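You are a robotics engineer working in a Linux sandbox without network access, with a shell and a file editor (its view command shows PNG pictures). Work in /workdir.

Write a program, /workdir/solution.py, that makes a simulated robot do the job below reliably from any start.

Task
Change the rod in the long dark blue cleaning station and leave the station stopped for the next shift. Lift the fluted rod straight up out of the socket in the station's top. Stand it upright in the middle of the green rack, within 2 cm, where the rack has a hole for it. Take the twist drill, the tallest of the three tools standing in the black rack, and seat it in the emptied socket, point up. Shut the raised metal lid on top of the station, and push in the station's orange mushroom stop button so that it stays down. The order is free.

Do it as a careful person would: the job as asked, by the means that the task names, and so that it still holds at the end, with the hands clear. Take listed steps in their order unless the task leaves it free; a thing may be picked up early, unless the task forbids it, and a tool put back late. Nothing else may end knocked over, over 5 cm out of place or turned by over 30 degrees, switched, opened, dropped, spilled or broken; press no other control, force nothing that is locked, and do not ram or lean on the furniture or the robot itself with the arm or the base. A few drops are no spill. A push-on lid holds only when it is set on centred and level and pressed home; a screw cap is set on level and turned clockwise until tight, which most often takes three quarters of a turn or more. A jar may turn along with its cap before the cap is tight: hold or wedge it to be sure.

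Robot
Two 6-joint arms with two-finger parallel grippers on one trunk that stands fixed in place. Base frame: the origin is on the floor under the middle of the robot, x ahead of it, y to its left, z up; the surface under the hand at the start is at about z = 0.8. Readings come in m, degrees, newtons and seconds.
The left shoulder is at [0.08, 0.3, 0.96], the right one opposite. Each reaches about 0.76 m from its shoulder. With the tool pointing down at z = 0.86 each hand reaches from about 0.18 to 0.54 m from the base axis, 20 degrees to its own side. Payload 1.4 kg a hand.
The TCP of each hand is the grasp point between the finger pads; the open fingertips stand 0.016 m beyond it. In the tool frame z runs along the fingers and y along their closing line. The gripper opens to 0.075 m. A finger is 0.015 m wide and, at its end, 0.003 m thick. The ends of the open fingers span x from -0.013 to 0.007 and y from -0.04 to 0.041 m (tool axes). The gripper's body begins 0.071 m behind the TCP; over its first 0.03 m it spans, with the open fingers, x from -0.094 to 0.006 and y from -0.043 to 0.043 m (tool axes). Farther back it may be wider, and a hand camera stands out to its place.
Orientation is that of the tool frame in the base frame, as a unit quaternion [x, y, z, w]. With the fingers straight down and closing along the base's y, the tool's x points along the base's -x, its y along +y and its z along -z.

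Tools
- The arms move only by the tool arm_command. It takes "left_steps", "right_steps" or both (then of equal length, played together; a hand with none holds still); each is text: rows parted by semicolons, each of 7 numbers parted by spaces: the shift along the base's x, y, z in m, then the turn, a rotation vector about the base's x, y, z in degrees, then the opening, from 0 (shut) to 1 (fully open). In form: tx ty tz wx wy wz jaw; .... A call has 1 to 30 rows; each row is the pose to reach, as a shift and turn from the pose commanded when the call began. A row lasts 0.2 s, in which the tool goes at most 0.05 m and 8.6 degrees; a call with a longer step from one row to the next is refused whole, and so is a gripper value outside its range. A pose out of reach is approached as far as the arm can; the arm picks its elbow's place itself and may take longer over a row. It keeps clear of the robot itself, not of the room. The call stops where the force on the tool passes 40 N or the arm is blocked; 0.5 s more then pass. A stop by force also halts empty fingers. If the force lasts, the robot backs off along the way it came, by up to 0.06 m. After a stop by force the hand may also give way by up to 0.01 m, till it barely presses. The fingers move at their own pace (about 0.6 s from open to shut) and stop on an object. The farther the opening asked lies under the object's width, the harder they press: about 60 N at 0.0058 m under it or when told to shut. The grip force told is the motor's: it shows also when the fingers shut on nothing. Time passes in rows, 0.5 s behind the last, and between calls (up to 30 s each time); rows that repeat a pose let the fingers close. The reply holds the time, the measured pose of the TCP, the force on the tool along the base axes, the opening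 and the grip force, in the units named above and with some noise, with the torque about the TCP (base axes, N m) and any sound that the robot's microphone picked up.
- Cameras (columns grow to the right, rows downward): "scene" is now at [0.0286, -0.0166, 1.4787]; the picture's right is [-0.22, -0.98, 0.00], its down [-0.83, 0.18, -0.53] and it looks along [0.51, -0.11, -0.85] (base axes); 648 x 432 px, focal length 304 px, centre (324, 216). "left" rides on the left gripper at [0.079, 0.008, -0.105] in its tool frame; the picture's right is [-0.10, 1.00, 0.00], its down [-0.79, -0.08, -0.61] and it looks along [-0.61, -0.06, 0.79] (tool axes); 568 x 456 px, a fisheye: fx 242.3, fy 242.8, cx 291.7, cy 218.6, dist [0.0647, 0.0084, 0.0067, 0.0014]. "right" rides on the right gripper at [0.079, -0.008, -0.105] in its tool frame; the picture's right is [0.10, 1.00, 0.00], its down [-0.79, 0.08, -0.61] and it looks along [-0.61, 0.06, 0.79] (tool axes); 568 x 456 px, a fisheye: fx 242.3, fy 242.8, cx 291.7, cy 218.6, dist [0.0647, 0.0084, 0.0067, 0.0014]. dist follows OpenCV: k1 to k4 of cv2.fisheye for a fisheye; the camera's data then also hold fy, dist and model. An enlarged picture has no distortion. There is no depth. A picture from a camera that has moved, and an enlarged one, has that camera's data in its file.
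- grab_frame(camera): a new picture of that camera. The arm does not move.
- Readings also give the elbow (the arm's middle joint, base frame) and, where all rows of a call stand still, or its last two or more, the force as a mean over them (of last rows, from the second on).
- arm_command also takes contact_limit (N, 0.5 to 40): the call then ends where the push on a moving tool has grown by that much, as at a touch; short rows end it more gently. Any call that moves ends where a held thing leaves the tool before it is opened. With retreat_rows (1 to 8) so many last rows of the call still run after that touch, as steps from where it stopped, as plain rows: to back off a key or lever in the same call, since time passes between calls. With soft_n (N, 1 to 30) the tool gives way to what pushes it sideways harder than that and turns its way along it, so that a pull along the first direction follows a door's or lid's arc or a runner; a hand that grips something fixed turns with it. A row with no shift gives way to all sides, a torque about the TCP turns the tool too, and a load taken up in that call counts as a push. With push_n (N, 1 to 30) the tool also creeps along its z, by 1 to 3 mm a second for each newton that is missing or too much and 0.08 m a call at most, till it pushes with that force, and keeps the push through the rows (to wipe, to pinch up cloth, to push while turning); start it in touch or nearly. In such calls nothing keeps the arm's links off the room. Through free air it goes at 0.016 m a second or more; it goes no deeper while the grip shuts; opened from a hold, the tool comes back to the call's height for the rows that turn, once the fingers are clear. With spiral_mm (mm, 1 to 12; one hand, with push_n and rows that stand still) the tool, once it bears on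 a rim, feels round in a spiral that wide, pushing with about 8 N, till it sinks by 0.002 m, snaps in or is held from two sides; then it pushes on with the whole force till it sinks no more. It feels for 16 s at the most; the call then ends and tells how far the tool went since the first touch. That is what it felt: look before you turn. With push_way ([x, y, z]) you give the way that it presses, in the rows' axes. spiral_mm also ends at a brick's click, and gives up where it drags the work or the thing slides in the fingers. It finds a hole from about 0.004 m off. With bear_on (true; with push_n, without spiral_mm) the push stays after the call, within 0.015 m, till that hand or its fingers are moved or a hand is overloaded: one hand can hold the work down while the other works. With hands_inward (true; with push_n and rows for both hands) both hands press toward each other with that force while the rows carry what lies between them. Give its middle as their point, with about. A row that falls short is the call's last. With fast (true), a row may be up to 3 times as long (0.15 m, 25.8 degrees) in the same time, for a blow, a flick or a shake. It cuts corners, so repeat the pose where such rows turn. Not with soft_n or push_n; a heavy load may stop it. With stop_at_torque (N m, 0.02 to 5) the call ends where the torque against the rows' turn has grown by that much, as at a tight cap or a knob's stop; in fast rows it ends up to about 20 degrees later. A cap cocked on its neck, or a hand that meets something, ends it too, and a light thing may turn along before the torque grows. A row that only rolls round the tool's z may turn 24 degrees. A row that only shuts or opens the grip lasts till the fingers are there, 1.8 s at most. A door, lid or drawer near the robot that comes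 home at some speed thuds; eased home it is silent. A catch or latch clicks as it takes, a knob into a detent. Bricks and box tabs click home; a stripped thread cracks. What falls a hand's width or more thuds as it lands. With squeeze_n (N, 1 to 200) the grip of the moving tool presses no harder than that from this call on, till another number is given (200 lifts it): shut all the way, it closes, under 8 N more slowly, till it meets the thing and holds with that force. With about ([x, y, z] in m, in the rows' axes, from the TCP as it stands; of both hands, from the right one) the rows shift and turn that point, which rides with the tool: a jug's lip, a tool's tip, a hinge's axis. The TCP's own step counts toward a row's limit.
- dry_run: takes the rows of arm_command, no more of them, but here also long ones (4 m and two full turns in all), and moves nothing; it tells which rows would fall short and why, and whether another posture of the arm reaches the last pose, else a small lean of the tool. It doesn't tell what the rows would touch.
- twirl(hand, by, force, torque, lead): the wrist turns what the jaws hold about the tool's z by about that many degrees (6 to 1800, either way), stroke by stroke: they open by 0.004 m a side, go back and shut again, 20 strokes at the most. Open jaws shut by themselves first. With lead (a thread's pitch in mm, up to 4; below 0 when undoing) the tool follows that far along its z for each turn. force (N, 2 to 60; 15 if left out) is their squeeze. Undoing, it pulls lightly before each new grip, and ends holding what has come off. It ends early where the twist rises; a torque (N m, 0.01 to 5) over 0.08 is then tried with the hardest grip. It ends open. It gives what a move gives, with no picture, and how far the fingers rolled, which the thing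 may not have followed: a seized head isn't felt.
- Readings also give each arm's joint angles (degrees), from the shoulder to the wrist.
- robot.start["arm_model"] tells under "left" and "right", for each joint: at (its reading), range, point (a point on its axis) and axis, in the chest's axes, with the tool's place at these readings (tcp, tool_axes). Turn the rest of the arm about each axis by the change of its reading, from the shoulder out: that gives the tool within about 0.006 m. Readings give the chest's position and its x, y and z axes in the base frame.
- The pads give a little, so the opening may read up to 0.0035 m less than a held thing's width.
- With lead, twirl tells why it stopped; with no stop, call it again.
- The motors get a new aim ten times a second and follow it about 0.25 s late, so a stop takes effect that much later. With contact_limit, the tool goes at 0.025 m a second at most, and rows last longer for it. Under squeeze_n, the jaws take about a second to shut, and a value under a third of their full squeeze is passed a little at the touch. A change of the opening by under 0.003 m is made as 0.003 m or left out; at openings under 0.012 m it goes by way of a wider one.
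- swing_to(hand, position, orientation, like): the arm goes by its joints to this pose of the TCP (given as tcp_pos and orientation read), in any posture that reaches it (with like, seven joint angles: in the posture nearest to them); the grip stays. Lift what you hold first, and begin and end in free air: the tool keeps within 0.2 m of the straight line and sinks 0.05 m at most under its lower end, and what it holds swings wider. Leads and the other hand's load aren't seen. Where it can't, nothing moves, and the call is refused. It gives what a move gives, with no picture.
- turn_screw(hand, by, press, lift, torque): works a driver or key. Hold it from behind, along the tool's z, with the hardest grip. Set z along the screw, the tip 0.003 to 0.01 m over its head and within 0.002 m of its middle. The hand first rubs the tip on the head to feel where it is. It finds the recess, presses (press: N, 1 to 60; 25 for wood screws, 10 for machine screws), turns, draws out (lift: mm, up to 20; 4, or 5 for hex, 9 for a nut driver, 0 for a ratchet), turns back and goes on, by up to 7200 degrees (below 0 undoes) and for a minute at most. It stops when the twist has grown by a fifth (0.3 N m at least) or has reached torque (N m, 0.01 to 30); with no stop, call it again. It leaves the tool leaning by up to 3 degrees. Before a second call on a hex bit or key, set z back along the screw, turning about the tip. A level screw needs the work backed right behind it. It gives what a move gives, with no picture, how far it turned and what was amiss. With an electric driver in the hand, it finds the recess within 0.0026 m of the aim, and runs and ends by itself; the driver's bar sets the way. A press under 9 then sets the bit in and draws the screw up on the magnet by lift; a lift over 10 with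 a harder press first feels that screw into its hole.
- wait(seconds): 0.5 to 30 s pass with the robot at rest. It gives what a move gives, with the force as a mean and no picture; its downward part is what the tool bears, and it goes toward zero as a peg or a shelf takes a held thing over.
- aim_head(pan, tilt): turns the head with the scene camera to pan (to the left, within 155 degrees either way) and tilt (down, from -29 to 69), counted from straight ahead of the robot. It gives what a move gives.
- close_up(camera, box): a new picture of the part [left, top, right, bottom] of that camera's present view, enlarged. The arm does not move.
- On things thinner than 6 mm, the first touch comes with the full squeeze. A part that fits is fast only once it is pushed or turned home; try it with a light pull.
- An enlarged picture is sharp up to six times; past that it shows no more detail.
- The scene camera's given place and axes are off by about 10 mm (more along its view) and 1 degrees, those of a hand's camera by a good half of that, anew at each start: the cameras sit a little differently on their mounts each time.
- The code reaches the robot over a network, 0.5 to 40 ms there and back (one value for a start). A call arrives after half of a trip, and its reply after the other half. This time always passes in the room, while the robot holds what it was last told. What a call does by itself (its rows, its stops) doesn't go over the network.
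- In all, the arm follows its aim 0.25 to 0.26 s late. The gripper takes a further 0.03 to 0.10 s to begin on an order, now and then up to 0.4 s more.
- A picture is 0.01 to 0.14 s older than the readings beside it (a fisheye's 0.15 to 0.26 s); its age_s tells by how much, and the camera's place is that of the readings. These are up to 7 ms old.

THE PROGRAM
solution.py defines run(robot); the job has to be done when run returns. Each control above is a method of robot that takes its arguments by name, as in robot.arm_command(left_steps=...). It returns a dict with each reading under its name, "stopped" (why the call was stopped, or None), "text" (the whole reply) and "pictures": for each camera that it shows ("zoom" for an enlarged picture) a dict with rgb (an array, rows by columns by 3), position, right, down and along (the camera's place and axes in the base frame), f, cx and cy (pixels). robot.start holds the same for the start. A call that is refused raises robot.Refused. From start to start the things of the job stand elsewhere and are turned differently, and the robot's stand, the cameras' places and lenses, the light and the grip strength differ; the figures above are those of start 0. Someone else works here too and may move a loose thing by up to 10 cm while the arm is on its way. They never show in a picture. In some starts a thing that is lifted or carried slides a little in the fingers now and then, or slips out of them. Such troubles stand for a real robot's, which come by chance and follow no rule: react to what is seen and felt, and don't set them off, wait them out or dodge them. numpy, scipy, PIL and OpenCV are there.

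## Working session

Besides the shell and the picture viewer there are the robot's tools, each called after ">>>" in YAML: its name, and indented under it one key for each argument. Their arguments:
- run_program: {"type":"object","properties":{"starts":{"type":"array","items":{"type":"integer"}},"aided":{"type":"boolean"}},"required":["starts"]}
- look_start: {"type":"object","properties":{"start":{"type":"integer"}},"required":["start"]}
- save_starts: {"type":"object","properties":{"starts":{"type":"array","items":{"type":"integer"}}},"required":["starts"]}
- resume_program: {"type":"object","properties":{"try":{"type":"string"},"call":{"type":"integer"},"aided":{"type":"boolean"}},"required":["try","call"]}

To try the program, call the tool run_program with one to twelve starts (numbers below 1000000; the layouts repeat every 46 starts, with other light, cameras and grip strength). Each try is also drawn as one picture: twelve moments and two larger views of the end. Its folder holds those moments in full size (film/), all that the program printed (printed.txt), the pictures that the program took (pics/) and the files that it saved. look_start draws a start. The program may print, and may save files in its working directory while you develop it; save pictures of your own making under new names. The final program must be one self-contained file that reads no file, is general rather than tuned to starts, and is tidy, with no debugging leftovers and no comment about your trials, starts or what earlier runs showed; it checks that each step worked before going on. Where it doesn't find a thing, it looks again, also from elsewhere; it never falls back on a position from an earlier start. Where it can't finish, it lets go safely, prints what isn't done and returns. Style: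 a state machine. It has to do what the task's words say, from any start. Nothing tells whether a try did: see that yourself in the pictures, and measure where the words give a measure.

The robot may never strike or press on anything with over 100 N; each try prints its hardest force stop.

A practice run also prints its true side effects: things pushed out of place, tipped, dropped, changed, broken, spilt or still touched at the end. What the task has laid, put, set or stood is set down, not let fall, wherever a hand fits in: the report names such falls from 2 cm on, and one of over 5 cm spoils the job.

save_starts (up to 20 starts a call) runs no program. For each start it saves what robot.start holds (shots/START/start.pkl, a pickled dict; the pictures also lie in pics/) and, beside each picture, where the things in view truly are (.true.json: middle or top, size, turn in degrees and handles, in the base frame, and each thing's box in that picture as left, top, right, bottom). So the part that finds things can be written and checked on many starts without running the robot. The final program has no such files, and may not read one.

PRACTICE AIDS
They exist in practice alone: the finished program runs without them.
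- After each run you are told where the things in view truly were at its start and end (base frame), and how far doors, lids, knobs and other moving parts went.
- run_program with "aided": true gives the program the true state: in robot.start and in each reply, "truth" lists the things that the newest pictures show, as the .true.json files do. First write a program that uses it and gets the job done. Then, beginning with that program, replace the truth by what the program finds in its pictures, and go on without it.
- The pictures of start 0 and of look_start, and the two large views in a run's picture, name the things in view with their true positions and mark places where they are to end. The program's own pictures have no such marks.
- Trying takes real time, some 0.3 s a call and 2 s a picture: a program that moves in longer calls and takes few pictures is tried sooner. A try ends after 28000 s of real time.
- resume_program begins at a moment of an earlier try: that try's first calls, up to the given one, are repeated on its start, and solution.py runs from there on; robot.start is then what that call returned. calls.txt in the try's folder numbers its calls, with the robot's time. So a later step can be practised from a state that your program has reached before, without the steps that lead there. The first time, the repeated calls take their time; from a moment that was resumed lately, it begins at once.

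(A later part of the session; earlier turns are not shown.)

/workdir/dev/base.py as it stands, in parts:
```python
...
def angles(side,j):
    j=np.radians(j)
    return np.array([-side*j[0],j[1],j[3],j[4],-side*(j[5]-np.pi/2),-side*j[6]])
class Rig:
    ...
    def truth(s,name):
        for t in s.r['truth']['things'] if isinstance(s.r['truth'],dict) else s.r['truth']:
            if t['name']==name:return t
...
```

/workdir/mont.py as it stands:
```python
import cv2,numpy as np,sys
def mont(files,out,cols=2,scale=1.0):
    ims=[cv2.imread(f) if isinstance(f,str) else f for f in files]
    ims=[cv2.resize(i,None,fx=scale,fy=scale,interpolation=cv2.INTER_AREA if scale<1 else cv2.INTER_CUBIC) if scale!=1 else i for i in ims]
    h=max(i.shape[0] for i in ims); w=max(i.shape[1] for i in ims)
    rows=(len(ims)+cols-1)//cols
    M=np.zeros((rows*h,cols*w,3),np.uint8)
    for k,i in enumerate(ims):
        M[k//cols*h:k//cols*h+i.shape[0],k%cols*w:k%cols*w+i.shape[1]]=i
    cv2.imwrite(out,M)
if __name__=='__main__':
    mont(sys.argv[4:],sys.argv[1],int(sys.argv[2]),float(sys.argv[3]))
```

```bash
mkdir -p /workdir/src; cd /workdir; cat > src/p1_core.py <<'EOF'
"""Changes the rod in the cleaning station, shuts its lid and presses its stop button."""
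import itertools

import cv2
import numpy as np
from scipy import ndimage
from scipy.optimize import least_squares
from scipy.spatial.transform import Rotation

UP = np.array([0.0, 0.0, 1.0])
TABLE = 0.8

# The arm: shoulder, link lengths, joint ranges, stiffness (N m / rad) and friction as an angle.
SHOULDER = np.array([0.06, 0.3, 0.96])
SHOULDER_OUT, UPPER_ARM, WRIST = 0.02, 0.264, 0.0738
FOREARM = np.array([-0.06, 0.0, 0.245])
HAND = np.array([0.044, 0.0, 0.1665])
JOINT_LOW = np.radians([-148, -88, 25, -88, -88, -118])
JOINT_HIGH = np.radians([148, 118, 175, 88, 88, 118])
STIFFNESS = np.array([80.0, 80.0, 80.0, 10.0, 10.0, 10.0])
FRICTION = np.radians([0.2, 0.6, 0.6, 0.5, 0.2, 0.25])
FULL_OPENING = 0.075


class Trouble(Exception):
    """A step did not work out."""


def unit(v):
    return v / np.linalg.norm(v, axis=-1, keepdims=True)


def turn(rotvec):
    return Rotation.from_rotvec(rotvec).as_matrix()


def rotvec(matrix):
    return Rotation.from_matrix(matrix).as_rotvec()


def spin(axis, angle):
    """The rotation about the x, y or z axis (0, 1, 2)."""
    i, j = (axis + 1) % 3, (axis + 2) % 3
    matrix = np.eye(3)
    matrix[i, i] = matrix[j, j] = np.cos(angle)
    matrix[j, i] = np.sin(angle)
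    matrix[i, j] = -matrix[j, i]
    return matrix


def align(a, b):
    """The shortest rotation that takes direction a to direction b."""
    axis = np.cross(a, b)
    size = np.linalg.norm(axis)
    return turn(axis * np.arctan2(size, a @ b) / max(size, 1e-12))


def facing(heading, pitch):
    """Tool axes for fingers that point along a heading, pitched below level (degrees)."""
    return spin(2, np.radians(heading)) @ spin(1, np.radians(90 + pitch))


def level(heading):
    return np.array([np.cos(np.radians(heading)), np.sin(np.radians(heading)), 0.0])


def chain(side, q):
    """TCP, tool axes, and each joint's place and axis at these joint angles."""
    base = spin(2, q[0])
    first = SHOULDER * [1, side, 1]
    shoulder = first + base[:, 0] * SHOULDER_OUT
    elbow = shoulder + (base @ spin(1, q[1]))[:, 2] * UPPER_ARM
    wrist = elbow + base @ spin(1, q[1] + q[2]) @ FOREARM
    link = base @ spin(1, q[1] + q[2] + q[3])
    hand = wrist + link[:, 2] * WRIST
    axes = link @ spin(0, q[4]) @ spin(2, q[5])
    places = np.array([first, shoulder, elbow, wrist, hand, hand])
    hinges = np.array([UP, base[:, 1], base[:, 1], base[:, 1], link[:, 0], axes[:, 2]])
    return hand + axes @ HAND, axes, places, hinges


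def jacobian(side, q, point):
    _, _, places, hinges = chain(side, q)
    return np.vstack([np.cross(hinges, point - places).T, hinges.T])


def solve(side, tcp, axes):
    """Joint angles for a tool pose, or None where the arm is too short."""
    hand = tcp - axes @ HAND - SHOULDER * [1, side, 1]
    swivel = np.arctan2(hand[1], hand[0])
    local = spin(2, -swivel) @ axes
    pitch = (np.arctan2(local[0, 2], local[2, 2]) + np.pi / 2) % (2 * np.pi) - np.pi / 2
    out = np.hypot(hand[0], hand[1]) - SHOULDER_OUT - WRIST * np.sin(pitch)
    rise = hand[2] - WRIST * np.cos(pitch)
    fore = np.linalg.norm(FOREARM)
    cosine = (out ** 2 + rise ** 2 - UPPER_ARM ** 2 - fore ** 2) / (2 * UPPER_ARM * fore)
    if abs(cosine) > 1:
        return None
    bend = np.arccos(cosine)
    lean = np.arctan2(out, rise) - np.arctan2(fore * np.sin(bend), UPPER_ARM + fore * cosine)
    elbow = bend - np.arctan2(FOREARM[0], FOREARM[2])
    return np.array([swivel, lean, elbow, pitch - lean - elbow,
                     -np.arcsin(local[1, 2]), np.arctan2(local[1, 0], local[1, 1])])


def leeway(q):
    """Degrees left to the nearest joint limit."""
    return -90.0 if q is None else np.degrees(min((q - JOINT_LOW).min(), (JOINT_HIGH - q).min()))


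class View:
    """A picture with the place and the lens of the camera that took it."""

    def __init__(self, picture):
        self.rgb = picture['rgb'].astype(np.float32)
        self.place = np.array(picture['position'], float)
        self.axes = Rotation.from_matrix(
            np.array([picture['right'], picture['down'], picture['along']]).T).as_matrix()
        self.focal = np.array([picture['f'], picture.get('fy', picture['f'])])
        self.centre = np.array([picture['cx'], picture['cy']]) - 0.5
        self.bulge = np.array(picture['dist']) if picture.get('model') == 'fisheye' else None
        self.size = np.array(self.rgb.shape[1::-1])

    def bent(self, angle):
        return angle * np.polyval(np.r_[self.bulge[::-1], 1.0], angle ** 2)

    def project(self, points):
        local = (np.asarray(points, float) - self.place) @ self.axes
        if self.bulge is None:
            return local[..., :2] / np.maximum(local[..., 2:], 1e-6) * self.focal + self.centre
        off = np.linalg.norm(local[..., :2], axis=-1, keepdims=True) + 1e-12
        angle = np.minimum(np.arctan2(off, local[..., 2:]), 1.5)
        return local[..., :2] * self.bent(angle) / off * self.focal + self.centre

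    def rays(self, pixels):
        flat = (np.asarray(pixels, float) - self.centre) / self.focal
        off = np.linalg.norm(flat, axis=-1, keepdims=True) + 1e-12
        if self.bulge is None:
            angle = np.arctan(off)
        else:
            table = np.linspace(0, 1.5, 600)
            angle = np.interp(off, self.bent(table), table)
        return np.concatenate([flat / off * np.sin(angle), np.cos(angle)], -1) @ self.axes.T

    def on_plane(self, pixels, height):
        rays = self.rays(pixels)
        return self.place + rays * (height - self.place[2]) / rays[..., 2:]

    def shows(self, pixels, border=2):
        inside = ((pixels > border) & (pixels < self.size - 1 - border)).all(-1)
        if self.bulge is not None:
            inside &= np.linalg.norm((pixels - self.centre) / self.focal, axis=-1) < 1.15
        return inside

    def sample(self, pixels):
        pixels = pixels.astype(np.float32)
        return cv2.remap(self.rgb, pixels[..., 0], pixels[..., 1], cv2.INTER_LINEAR,
                         borderMode=cv2.BORDER_REPLICATE)


class Rig:
    """The robot with its latest readings and what it has heard."""

    def __init__(self, robot):
        self.robot = robot
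        self.readings = dict(robot.start)
        self.sounds = []

    def call(self, name, **arguments):
        try:
            reply = getattr(self.robot, name)(**arguments)
        except self.robot.Refused as refusal:
            raise Trouble(f'{name} was refused: {refusal}') from refusal
        self.readings.update(reply)
        self.sounds += [line for line in reply['text'].splitlines() if line.startswith('heard')]
        return reply

    def heard(self, sound):
        return any(sound in line for line in self.sounds)


class Arm:
    """Moves one arm by its joints, making up for their friction and their reading errors."""

    def __init__(self, rig, name):
        self.rig, self.name = rig, name
        self.side = 1 if name == 'left' else -1
        self.bias = np.zeros(6)
        self.aim = self.read()
        self.lag = {1: FRICTION.copy(), -1: -FRICTION}
        self.opening = self.width()

    def read(self):
        """The motors' angles, sharpened by the finer reading of the TCP."""
        told = np.radians(self.rig.readings[self.name + '_joint angles'])
        q = (told[[0, 1, 3, 4, 5, 6]] - [0, 0, 0, 0, np.pi / 2, 0]) * [-self.side, 1, 1, 1, -self.side, -self.side]
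        tcp = chain(self.side, q)[0]
        shifts = jacobian(self.side, q, tcp)[:3]
        miss = self.rig.readings[self.name + '_tcp_pos'] - tcp
        return q + shifts.T @ np.linalg.solve(shifts @ shifts.T + 0.03 * np.eye(3), miss)

    def joints(self):
        return self.read() + self.bias

    def pose(self):
        return chain(self.side, self.joints())[:2]

    def width(self):
        return self.rig.readings[self.name + '_grip_width']

    def play(self, aims, **options):
        """Sends these motor aims as rows, split where a step is too long. Tells why it stopped, if it did."""
        rows, last = [], self.aim
        for aim in aims:
            for parts in itertools.count(1):
                steps = [last + (aim - last) * k / parts for k in range(parts + 1)]
                poses = [chain(self.side, q)[:2] for q in steps]
                if all(np.linalg.norm(b[0] - a[0]) < 0.045 and np.linalg.norm(rotvec(b[1] @ a[1].T)) < 0.14
                       for a, b in zip(poses, poses[1:])):
                    break
            rows += steps[1:]
            last = aim
        for first in range(0, len(rows), 30):
            tcp, axes = chain(self.side, self.aim)[:2]
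            poses = [chain(self.side, q)[:2] for q in rows[first:first + 30]]
            text = '; '.join(' '.join(f'{v:.6f}' for v in [*(p - tcp), *np.degrees(rotvec(r @ axes.T)),
                                                           self.opening / FULL_OPENING]) for p, r in poses)
            stopped = self.rig.call('arm_command', **{self.name + '_steps': text}, **options)['stopped']
            if stopped:
                self.aim = self.read()
                return stopped
            self.aim = rows[first:first + 30][-1]
        return None

    def follow(self, path, learn=True, **options):
        """Takes the joints along a path: each motor's aim leads by the lag it last showed that way."""
        at, aim, ways, aims = self.joints(), self.aim, np.zeros(6), []
        for q in path:
            moving = np.abs(q - at) > 3e-4
            ways = np.where(moving, np.sign(q - at), ways)
            aim = np.where(moving, q - self.bias + np.where(ways > 0, self.lag[1], self.lag[-1]), aim)
            at = np.where(moving, q, at)
            aims.append(aim)
        stopped = self.play(aims + [aim], **options)
        if learn and not stopped:
            lag = np.clip(self.aim - self.read(), -3 * FRICTION, 3 * FRICTION)
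            for way in (1, -1):
                self.lag[way] = np.where(ways == way, lag, self.lag[way])
        return stopped

    def reach(self, tcp, axes):
        q = solve(self.side, tcp, axes)
        if q is None or leeway(q - self.bias) < 0.5:
            raise Trouble(f'the {self.name} arm cannot reach {np.round(tcp, 3)}')
        return q

    def line(self, tcp, axes=None, step=0.02, **options):
        """Moves the TCP along a straight line."""
        start, before = self.pose()
        swing = np.zeros(3) if axes is None else rotvec(axes @ before.T)
        count = int(max(np.linalg.norm(tcp - start) / step, np.linalg.norm(swing) / 0.09)) + 1
        parts = np.arange(1, count + 1) / count
        return self.follow([self.reach(start + (tcp - start) * s, turn(swing * s) @ before) for s in parts],
                           **options)

    def swing(self, goal):
        """Moves all joints evenly to these angles, easing in and out."""
        start = self.joints()
        count = int(np.abs(goal - start).max() / 0.07) + 3
        return self.follow([start + (goal - start) * (1 - np.cos(np.pi * k / count)) / 2
                            for k in range(1, count + 1)])

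    def grip(self, opening):
        self.opening = opening
        return self.play([self.aim] * 5)

    def anchor(self, q):
        """Swings to these motor angles by the robot's own planner, which makes the aim known exactly."""
        tcp, axes = chain(self.side, q)[:2]
        told = np.degrees(q * [-self.side, 1, 1, 1, -self.side, -self.side]) + [0, 0, 0, 0, 90, 0]
        self.rig.call('swing_to', hand=self.name, position=tcp.tolist(),
                      orientation=Rotation.from_matrix(axes).as_quat().tolist(),
                      like=np.insert(told, 2, 0.0).tolist())
        self.aim = q.copy()
EOF
cat > dev/harness.py <<'EOF'
import pickle,os,sys,json,numpy as np,cv2,glob,time
np.set_printoptions(precision=4,suppress=True,linewidth=170)
class Logger:
    """Wraps the robot, keeps every call; hides the truth from the program."""
    def __init__(s,robot):
        s.robot=robot;s.Refused=robot.Refused;s.log=[];s.full=robot.start
        s.start={k:v for k,v in robot.start.items() if k!='truth'};s.truth={}
        s.note(robot.start)
    def note(s,r):
        T=r.get('truth') or []
        if isinstance(T,dict):T=T['things']
        for t in T:s.truth[t['name']]=t
    def __getattr__(s,name):
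        def f(**kw):
            try:r=getattr(s.robot,name)(**kw)
            except s.Refused as e:
                s.log.append((name,kw,('refused',str(e))));raise
            s.log.append((name,kw,pack(r)));s.note(r)
            return {k:v for k,v in r.items() if k!='truth'}
        return f
    def save(s):pickle.dump((pack(s.full),s.log),open('log.pkl','wb'))
def pack(r):
    r=dict(r);r['pictures']={c:{**p,'rgb':cv2.imencode('.png',p['rgb'],[cv2.IMWRITE_PNG_COMPRESSION,1])[1]} for c,p in r.get('pictures',{}).items()};return r
def unpack(r):
    r=dict(r);r['pictures']={c:{**p,'rgb':cv2.imdecode(p['rgb'],1)} for c,p in r['pictures'].items()};return r
def load(run):
    return pickle.load(open(run+'/log.pkl','rb'))
class End(BaseException):pass
class Replay:
    class Refused(Exception):pass
    def __init__(s,run):
        st,s.log=load(run);s.start=unpack(st);s.i=0;s.truth={};s.note(st)
    note=Logger.note
    def __getattr__(s,name):
        def f(**kw):
            if s.i>=len(s.log) or s.log[s.i][0]!=name:raise End(f'call {s.i+1} {name} vs {s.log[s.i][0] if s.i<len(s.log) else None}')
            r=s.log[s.i][2];s.i+=1
            if isinstance(r,tuple):raise s.Refused(r[1])
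            s.note(r);return unpack(r)
        return f
def source():
    return '\n\n'.join(open(f).read() for f in sorted(glob.glob('/workdir/src/p*.py')))
def module():
    import types
    src=source();m=types.ModuleType('prog');sys.modules['prog']=m
    path='/tmp/prog_%d.py'%os.getpid();open(path,'w').write(src)
    exec(compile(src,path,'exec'),m.__dict__);return m
EOF
cat > solution.py <<'EOF'
import sys; sys.path.insert(0,'/workdir/dev')
from harness import *
P=module();globals().update({k:v for k,v in P.__dict__.items() if not k.startswith('__')})
def run(robot):
    robot=Logger(robot)
    try: go(robot)
    finally: robot.save()
def go(robot):
    g=Rig(robot);L,R=Arm(g,'left'),Arm(g,'right')
    for a in (L,R):
        a.line(a.pose()[0]+[0,0,0.12])
        a.anchor(np.radians([80*a.side,-15,125,45,0,0]))
        print(np.degrees(a.aim-a.read()),a.pose()[0])
    for pan,tilt in((0,55),(70,45),(-70,45)):
        g.call('aim_head',pan=pan,tilt=tilt);g.call('grab_frame',camera='scene')
    c=np.array(robot.truth['finished rod rack']['centre']);c[2]=0.834
    hd=max(range(-180,180,5),key=lambda h:min(leeway(solve(1,c+[0,0,z]-0.06*level(h),facing(h,25))) for z in(0.09,0.13)))
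    print(hd)
    p=c+[0,0,0.1]-0.06*level(hd)
    L.swing(L.reach(p+[0,0,0.08],facing(hd,35)));L.line(p,facing(hd,25));print(np.degrees(L.read()),L.pose()[0]-p)
    def pic():g.call('grab_frame',camera='left')
    pic()
    for j,st in((0,0.15),(4,0.15),(5,0.2)):
        for s in [1]*7+[-1]*9+[1]*4:
            a=L.aim.copy();a[j]+=np.radians(st*s);L.play([a,a,a]);pic()
    for k in range(6):
        p=p+[0,0,-0.003];L.line(p,facing(hd,25));print(np.round(1000*(L.pose()[0]-p),1),np.round(np.degrees(L.aim-L.read()),2));pic()
    for k in range(4):
        p=p+[0,0,0.003];L.line(p,facing(hd,25));print(np.round(1000*(L.pose()[0]-p),1),np.round(np.degrees(L.aim-L.read()),2));pic()
    for d in([0.002,0,0],[0,0,0],[0,0.002,0],[0,0,0],[-0.001,-0.001,0],[0,0,0],[0,0,-0.01],[0,0,0]):
        p=p+d;L.line(p,facing(hd,25));print(np.round(1000*(L.pose()[0]-p),1),np.round(np.degrees(L.aim-L.read()),2));pic()
    L.line(p+[0,0,0.08])
EOF
python3 -c "
import sys; sys.path.insert(0,'dev')
from harness import *
P=module();import kin2
q=np.radians([20,30,90,-10,25,15]);a=P.chain(-1,q);b=kin2.fk(-1,q);print(a[0]-b[0],np.abs(a[1]-b[1]).max(),np.degrees(P.solve(-1,a[0],a[1])))
from kin import pose;print(np.abs(P.facing(30,20)-pose(30,20)).max())
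print(P.chain(1,np.radians([80,-15,125,45,0,0]))[0])
"
```

```text
[0. 0. 0.] 1.1102230246251565e-16 [ 20.  30.  90. -10.  25.  15.]
0.0
[0.1059 0.5601 0.9512]
```

>>> run_program:
  starts: [12,8]
  aided: true

```text
start 12: the program crashed; ended at 0 s after 1 calls; force stops 0; side effects: none; picture: runs/012_start12/film.png
truly, at the start (base frame, m): fluted ball-nose rod middle [0.742, -0.139, 0.906], turned 0.0 degrees; finished rod rack middle [0.274, -0.101, 0.817], turned 97.0 degrees; carbide drill middle [0.371, -0.313, 0.852], turned 143.0 degrees; station rod socket top [0.742, -0.139, 0.856], turned 0.0 degrees; demagnetiser lid middle [0.764, -0.19, 0.946], turned to 105.0 degrees (shut 0.0, open 105.0); station emergency stop middle [0.696, -0.537, 0.899], slid to 0.0 (shut 0.0, open 0.006); short end mill middle [0.409, -0.312, 0.844], turned -124.0 degrees; incoming rod rack middle [0.37, -0.294, 0.817], turned 2.0 degrees; short end mill middle [0.332, -0.277, 0.844], turned 49.0 degrees; red rod tray middle [0.455, 0.16, 0.808], turned 0.0 degrees; thick end mill middle [0.455, 0.148, 0.81], turned -90.0 degrees; grey rod tray middle [0.535, -0.52, 0.808], turned 0.0 degrees; short end mill middle [0.307, -0.059, 0.844], turned 97.0 degrees; green rod tray middle [0.455, 0.02, 0.808], turned 0.0 degrees; carbide rod blank middle [0.535, -0.558, 0.809], turned -90.0 degrees
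truly, at the end (base frame, m): fluted ball-nose rod middle [0.742, -0.139, 0.906], turned 0.0 degrees; finished rod rack middle [0.274, -0.101, 0.817], turned 97.0 degrees; carbide drill middle [0.371, -0.313, 0.852], turned 143.0 degrees; station rod socket top [0.742, -0.139, 0.856], turned 0.0 degrees; demagnetiser lid middle [0.764, -0.19, 0.946], turned to 105.0 degrees (shut 0.0, open 105.0); station emergency stop middle [0.696, -0.537, 0.899], slid to 0.0 (shut 0.0, open 0.006); short end mill middle [0.409, -0.312, 0.844], turned -124.0 degrees; incoming rod rack middle [0.37, -0.294, 0.817], turned 2.0 degrees; short end mill middle [0.332, -0.277, 0.844], turned 49.0 degrees; red rod tray middle [0.455, 0.16, 0.808], turned 0.0 degrees; thick end mill middle [0.455, 0.148, 0.81], turned -90.0 degrees; grey rod tray middle [0.535, -0.52, 0.808], turned 0.0 degrees; short end mill middle [0.307, -0.059, 0.844], turned 97.0 degrees; green rod tray middle [0.455, 0.02, 0.808], turned 0.0 degrees; carbide rod blank middle [0.535, -0.558, 0.809], turned -90.0 degrees
truly, parts that move: demagnetiser lid turns from 0 (shut) to 105 (open) degrees: 105 at the start, 105 to 105 on the way, 105 at the end; station emergency stop slides from 0 (shut) to 6 (open) mm: 0 at the start, 0 to 0 on the way, 0 at the end
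Traceback (most recent call last):
  File "/tmp/prog_2194.py", line 171, in call
    reply = getattr(self.robot, name)(**arguments)
  File "/workdir/dev/harness.py", line 15, in f
    try:r=getattr(s.robot,name)(**kw)
          ~~~~~~~~~~~~~~~~~~~~~^^^^^^
Refused: 1.001333 is not a number from 0 to 1

The above exception was the direct cause of the following exception:

Traceback (most recent call last):
  File "solution.py", line 6, in run
    try: go(robot)
         ~~^^^^^^^
  File "solution.py", line 11, in go
    a.line(a.pose()[0]+[0,0,0.12])
    ~~~~~~^^^^^^^^^^^^^^^^^^^^^^^^
  File "/tmp/prog_2194.py", line 263, in line
    return self.follow([self.reach(start + (tcp - start) * s, turn(swing * s) @ before) for s in parts],
           ~~~~~~~~~~~^^^^^^^^^^^^^^^^^^^^^^^^^^^^^^^^^^^^^^^^^^^^^^^^^^^^^^^^^^^^^^^^^^^^^^^^^^^^^^^^^^
  File "/tmp/prog_2194.py", line 244, in follow
    stopped = self.play(aims + [aim], **options)
  File "/tmp/prog_2194.py", line 228, in play
    stopped = self.rig.call('arm_command', **{self.name + '_steps': text}, **options)['stopped']
              ~~~~~~~~~~~~~^^^^^^^^^^^^^^^^^^^^^^^^^^^^^^^^^^^^^^^^^^^^^^^^^^^^^^^^^^
  File "/tmp/prog_2194.py", line 173, in call
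    raise Trouble(f'{name} was refused: {refusal}') from refusal
prog.Trouble: arm_command was refused: 1.001333 is not a number from 0 to 1

start 8: the program crashed; ended at 0 s after 1 calls; force stops 0; side effects: none; picture: runs/012_start8/film.png
truly, at the start (base frame, m): fluted ball-nose rod middle [0.742, 0.311, 0.906], turned 0.0 degrees; finished rod rack middle [0.453, 0.308, 0.817], turned 91.0 degrees; carbide drill middle [0.403, 0.131, 0.852], turned 141.0 degrees; station rod socket top [0.742, 0.311, 0.856], turned 0.0 degrees; demagnetiser lid middle [0.764, 0.26, 0.946], turned to 105.0 degrees (shut 0.0, open 105.0); station emergency stop middle [0.696, -0.087, 0.899], slid to 0.0 (shut 0.0, open 0.006); short end mill middle [0.49, 0.347, 0.844], turned 91.0 degrees; short end mill middle [0.365, 0.169, 0.844], turned 47.0 degrees; incoming rod rack middle [0.403, 0.15, 0.817], turned 0.0 degrees; short end mill middle [0.441, 0.131, 0.844], turned -125.0 degrees; green rod tray middle [0.488, 0.47, 0.808], turned 0.0 degrees; carbide rod blank middle [0.535, -0.108, 0.809], turned -90.0 degrees; grey rod tray middle [0.535, -0.07, 0.808], turned 0.0 degrees; thick end mill middle [0.488, 0.598, 0.81], turned -90.0 degrees; tube cap middle [0.5, -0.615, 0.901], turned 0.0 degrees; red rod tray middle [0.488, 0.61, 0.808], turned 0.0 degrees
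truly, at the end (base frame, m): fluted ball-nose rod middle [0.742, 0.311, 0.906], turned 0.0 degrees; finished rod rack middle [0.453, 0.308, 0.817], turned 91.0 degrees; carbide drill middle [0.403, 0.131, 0.852], turned 141.0 degrees; station rod socket top [0.742, 0.311, 0.856], turned 0.0 degrees; demagnetiser lid middle [0.764, 0.26, 0.946], turned to 105.0 degrees (shut 0.0, open 105.0); station emergency stop middle [0.696, -0.087, 0.899], slid to 0.0 (shut 0.0, open 0.006); short end mill middle [0.49, 0.347, 0.844], turned 91.0 degrees; short end mill middle [0.365, 0.169, 0.844], turned 47.0 degrees; incoming rod rack middle [0.403, 0.15, 0.817], turned 0.0 degrees; short end mill middle [0.441, 0.131, 0.844], turned -125.0 degrees; green rod tray middle [0.488, 0.47, 0.808], turned 0.0 degrees; carbide rod blank middle [0.535, -0.108, 0.809], turned -90.0 degrees; grey rod tray middle [0.535, -0.07, 0.808], turned 0.0 degrees; thick end mill middle [0.488, 0.598, 0.81], turned -90.0 degrees; tube cap middle [0.5, -0.615, 0.901], turned 0.0 degrees; red rod tray middle [0.488, 0.61, 0.808], turned 0.0 degrees
truly, parts that move: demagnetiser lid turns from 0 (shut) to 105 (open) degrees: 105 at the start, 105 to 105 on the way, 105 at the end; station emergency stop slides from 0 (shut) to 6 (open) mm: 0 at the start, 0 to 0 on the way, 0 at the end
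Traceback (most recent call last):
  File "/tmp/prog_2186.py", line 171, in call
    reply = getattr(self.robot, name)(**arguments)
  File "/workdir/dev/harness.py", line 15, in f
    try:r=getattr(s.robot,name)(**kw)
          ~~~~~~~~~~~~~~~~~~~~~^^^^^^
Refused: 1.002667 is not a number from 0 to 1

The above exception was the direct cause of the following exception:

Traceback (most recent call last):
  File "solution.py", line 6, in run
    try: go(robot)
         ~~^^^^^^^
  File "solution.py", line 11, in go
    a.line(a.pose()[0]+[0,0,0.12])
    ~~~~~~^^^^^^^^^^^^^^^^^^^^^^^^
  File "/tmp/prog_2186.py", line 263, in line
    return self.follow([self.reach(start + (tcp - start) * s, turn(swing * s) @ before) for s in parts],
           ~~~~~~~~~~~^^^^^^^^^^^^^^^^^^^^^^^^^^^^^^^^^^^^^^^^^^^^^^^^^^^^^^^^^^^^^^^^^^^^^^^^^^^^^^^^^^
  File "/tmp/prog_2186.py", line 244, in follow
    stopped = self.play(aims + [aim], **options)
  File "/tmp/prog_2186.py", line 228, in play
    stopped = self.rig.call('arm_command', **{self.name + '_steps': text}, **options)['stopped']
              ~~~~~~~~~~~~~^^^^^^^^^^^^^^^^^^^^^^^^^^^^^^^^^^^^^^^^^^^^^^^^^^^^^^^^^^
  File "/tmp/prog_2186.py", line 173, in call
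    raise Trouble(f'{name} was refused: {refusal}') from refusal
prog.Trouble: arm_command was refused: 1.002667 is not a number from 0 to 1
```

```bash
cd /workdir; sed -i 's/self.opening = self.width()/self.opening = FULL_OPENING/' src/p1_core.py; sed -i 's/-15,125,45/-20,115,50/' solution.py
```

```text
(no output)
```

>>> run_program:
  starts: [12,8]
  aided: true

```text
start 12: the program ran to its end; ended at 113 s after 171 calls; force stops 0; side effects: none; picture: runs/013_start12/film.png
truly, at the start (base frame, m): fluted ball-nose rod middle [0.742, -0.139, 0.906], turned 0.0 degrees; finished rod rack middle [0.274, -0.101, 0.817], turned 97.0 degrees; carbide drill middle [0.371, -0.313, 0.852], turned 143.0 degrees; station rod socket top [0.742, -0.139, 0.856], turned 0.0 degrees; demagnetiser lid middle [0.764, -0.19, 0.946], turned to 105.0 degrees (shut 0.0, open 105.0); station emergency stop middle [0.696, -0.537, 0.899], slid to 0.0 (shut 0.0, open 0.006); short end mill middle [0.409, -0.312, 0.844], turned -124.0 degrees; incoming rod rack middle [0.37, -0.294, 0.817], turned 2.0 degrees; short end mill middle [0.332, -0.277, 0.844], turned 49.0 degrees; red rod tray middle [0.455, 0.16, 0.808], turned 0.0 degrees; thick end mill middle [0.455, 0.148, 0.81], turned -90.0 degrees; grey rod tray middle [0.535, -0.52, 0.808], turned 0.0 degrees; short end mill middle [0.307, -0.059, 0.844], turned 97.0 degrees; green rod tray middle [0.455, 0.02, 0.808], turned 0.0 degrees; carbide rod blank middle [0.535, -0.558, 0.809], turned -90.0 degrees
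truly, at the end (base frame, m): fluted ball-nose rod middle [0.742, -0.139, 0.906], turned 0.0 degrees; finished rod rack middle [0.274, -0.101, 0.817], turned 97.0 degrees; carbide drill middle [0.371, -0.313, 0.852], turned 143.0 degrees; station rod socket top [0.742, -0.139, 0.856], turned 0.0 degrees; demagnetiser lid middle [0.764, -0.19, 0.946], turned to 105.0 degrees (shut 0.0, open 105.0); station emergency stop middle [0.696, -0.537, 0.899], slid to 0.0 (shut 0.0, open 0.006); short end mill middle [0.307, -0.059, 0.844], turned 97.0 degrees; green rod tray middle [0.455, 0.02, 0.808], turned 0.0 degrees; short end mill middle [0.332, -0.277, 0.844], turned 49.0 degrees; incoming rod rack middle [0.37, -0.294, 0.817], turned 2.0 degrees; short end mill middle [0.409, -0.312, 0.844], turned -124.0 degrees
truly, parts that move: demagnetiser lid turns from 0 (shut) to 105 (open) degrees: 105 at the start, 105 to 105 on the way, 105 at the end; station emergency stop slides from 0 (shut) to 6 (open) mm: 0 at the start, 0 to 0 on the way, 0 at the end
[-0.0125 -0.3827  0.2128 -0.0028 -0.0926 -0.3019] [0.1089 0.5776 1.024 ]
[ 0.0454 -0.3922  0.3972 -0.2091 -0.0268  0.3071] [ 0.1084 -0.5775  1.0247]
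-95
[-42.1263   3.705  132.0105  -8.495   46.0756  28.9044] [0.     0.0011 0.0015]
[-1.7  0.  -1.3] [-0.18  0.66 -0.29 -0.03 -0.3   0.2 ]
[ 0.5  0.8 -0.8] [-0.04  0.55  0.28 -0.28 -0.29  0.28]
[0.2 0.2 0.4] [-0.12  0.68  0.47 -0.83 -0.1  -0.03]
[-0.9  0.5 -2.1] [-0.07  0.47  0.14 -0.44  0.24 -0.18]
[ 1.4 -0.9  1.5] [-0.09  0.6  -0.08  0.45  0.01  0.11]
[-0.5  0.7 -2.3] [-0.1   0.31  0.26 -0.16  0.24  0.05]
[-0.6  1.4 -1.3] [-0.3  -0.69 -0.34 -0.53 -0.17 -0.17]
[-0.1 -0.8  2.5] [-0.26 -0.4  -0.42 -0.17 -0.21 -0.1 ]
[ 0.1  0.4 -0.5] [-0.2  -0.48 -0.49 -0.09 -0.41 -0.22]
[ 0.3 -0.8 -0.2] [-0.23 -0.65 -0.52  0.35 -0.5  -0.24]
[-1.2 -0.3 -0.2] [-0.13  0.35 -0.95  1.12  0.04  0.03]
[ 0.4 -0.7  0.9] [-0.16  0.19 -0.5   0.69 -0.7   0.04]
[-1.3 -0.5 -2.1] [ 0.04 -0.94  0.29  0.33 -0.6   0.18]
[-1.2  0.5  0.2] [ 0.17 -0.68  0.33 -0.28  0.24  0.13]
[-1.1 -0.6  0.7] [-0.08  0.31  0.31 -0.23  0.25  0.18]
[-0.3  1.1 -0.4] [ 0.01  0.31 -0.44  0.23  0.05  0.34]
[ 1.6 -0.5  0.6] [-0.05  0.28  0.56 -0.38 -0.3  -0.04]
[ 0.8 -0.1  0.1] [ 0.01 -0.69  0.52 -0.21  0.34 -0.21]

start 8: the program ran to its end; ended at 108 s after 170 calls; force stops 0; side effects: none; picture: runs/013_start8/film.png
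truly, at the start (base frame, m): fluted ball-nose rod middle [0.742, 0.311, 0.906], turned 0.0 degrees; finished rod rack middle [0.453, 0.308, 0.817], turned 91.0 degrees; carbide drill middle [0.403, 0.131, 0.852], turned 141.0 degrees; station rod socket top [0.742, 0.311, 0.856], turned 0.0 degrees; demagnetiser lid middle [0.764, 0.26, 0.946], turned to 105.0 degrees (shut 0.0, open 105.0); station emergency stop middle [0.696, -0.087, 0.899], slid to 0.0 (shut 0.0, open 0.006); short end mill middle [0.49, 0.347, 0.844], turned 91.0 degrees; short end mill middle [0.365, 0.169, 0.844], turned 47.0 degrees; incoming rod rack middle [0.403, 0.15, 0.817], turned 0.0 degrees; short end mill middle [0.441, 0.131, 0.844], turned -125.0 degrees; green rod tray middle [0.488, 0.47, 0.808], turned 0.0 degrees; carbide rod blank middle [0.535, -0.108, 0.809], turned -90.0 degrees; grey rod tray middle [0.535, -0.07, 0.808], turned 0.0 degrees; thick end mill middle [0.488, 0.598, 0.81], turned -90.0 degrees; tube cap middle [0.5, -0.615, 0.901], turned 0.0 degrees; red rod tray middle [0.488, 0.61, 0.808], turned 0.0 degrees
truly, at the end (base frame, m): fluted ball-nose rod middle [0.742, 0.311, 0.906], turned 0.0 degrees; finished rod rack middle [0.453, 0.308, 0.817], turned 91.0 degrees; carbide drill middle [0.403, 0.131, 0.852], turned 141.0 degrees; demagnetiser lid middle [0.764, 0.26, 0.946], turned to 105.0 degrees (shut 0.0, open 105.0); station emergency stop middle [0.696, -0.087, 0.899], slid to 0.0 (shut 0.0, open 0.006); short end mill middle [0.49, 0.347, 0.844], turned 91.0 degrees; short end mill middle [0.365, 0.169, 0.844], turned 47.0 degrees; green rod tray middle [0.488, 0.47, 0.808], turned 0.0 degrees; incoming rod rack middle [0.403, 0.15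, 0.817], turned 0.0 degrees; short end mill middle [0.441, 0.131, 0.844], turned -125.0 degrees; tube cap middle [0.5, -0.615, 0.901], turned 0.0 degrees; packing tube middle [0.5, -0.615, 0.85], turned 0.0 degrees
truly, parts that move: demagnetiser lid turns from 0 (shut) to 105 (open) degrees: 105 at the start, 105 to 105 on the way, 105 at the end; station emergency stop slides from 0 (shut) to 6 (open) mm: 0 at the start, 0 to 0 on the way, 0 at the end; gauge lifting lever slides from 0 (shut) to 22 (open) mm: -0 at the start, -0 to -0 on the way, -0 at the end
[ 0.2214 -0.7026  0.7722 -0.5233  0.5873  0.0033] [0.1084 0.5779 1.025 ]
[ 0.0813 -0.6068  0.7214 -0.3748 -0.089  -0.1029] [ 0.1085 -0.5781  1.0254]
-35
[ 26.156   -5.9882 139.2183   1.1076  52.2769  37.703 ] [ 0.0019 -0.001   0.0019]
[-1.2  0.6 -1.5] [-0.17  0.45  0.15 -0.27 -0.07 -0.06]
[ 0.8 -1.2  1. ] [-0.03  0.43  0.2  -0.05  0.34 -0.06]
[-1.3  0.4 -0.7] [ 0.39  0.44  0.12 -0.26 -0.14  0.33]
[-0.4 -0.8  0.2] [ 0.05  0.57  0.08 -0.45 -0.2   0.25]
[ 0.1  1.  -0.9] [ 0.21  0.4  -0.12  0.11 -0.26  0.03]
[ 0.1  0.6 -0.5] [ 0.01  0.23  0.1  -0.28 -0.23 -0.16]
[-0.7 -0.7  0.8] [ 0.09 -0.28 -0.64  0.15  0.36 -0.07]
[0.9 1.  0.9] [ 0.09 -0.4  -0.35  0.06  0.28  0.03]
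[0.2 0.7 0.1] [-0.03 -0.49 -0.29  0.12 -0.3  -0.06]
[0.5 0.2 0.2] [ 0.02 -0.63  0.07 -0.35 -0.15 -0.07]
[-0.1  1.3  1.1] [-0.19  0.43  0.12 -0.35 -0.19 -0.19]
[0.2 0.5 1.3] [-0.25  0.68  0.08 -0.29 -0.17 -0.31]
[-0.8 -0.1 -1.9] [ 0.05  0.55 -0.23 -0.06  0.33  0.16]
[-1.3 -1.2 -1. ] [-0.18 -0.52 -0.48 -0.17  0.29  0.08]
[-0.4  0.  -1.1] [-0.23 -0.72  0.17 -0.49 -0.26 -0.51]
[1.  0.1 1.9] [-0.17 -0.45  0.03  0.11 -0.25 -0.4 ]
[-1.   0.6 -0.8] [-0.14  0.45  0.24 -0.64 -0.35 -0.21]
[ 0.2  0.2 -0.5] [-0.22 -0.71  0.48 -0.98 -0.36 -0.59]
```

```bash
cd /workdir; ls runs/013_start12/pics | head -12; python3 mont.py pics/m.png 3 0.85 runs/013_start12/pics/{007,009,011}_scene.png runs/013_start8/pics/{007,009,011}_scene.png runs/013_start12/pics/01?_left.png 2>&1 | tail -1
```

```text
000_left.json
000_left.png
000_right.json
000_right.png
000_scene.json
000_scene.png
007_scene.json
007_scene.png
009_scene.json
009_scene.png
011_scene.json
011_scene.png
```

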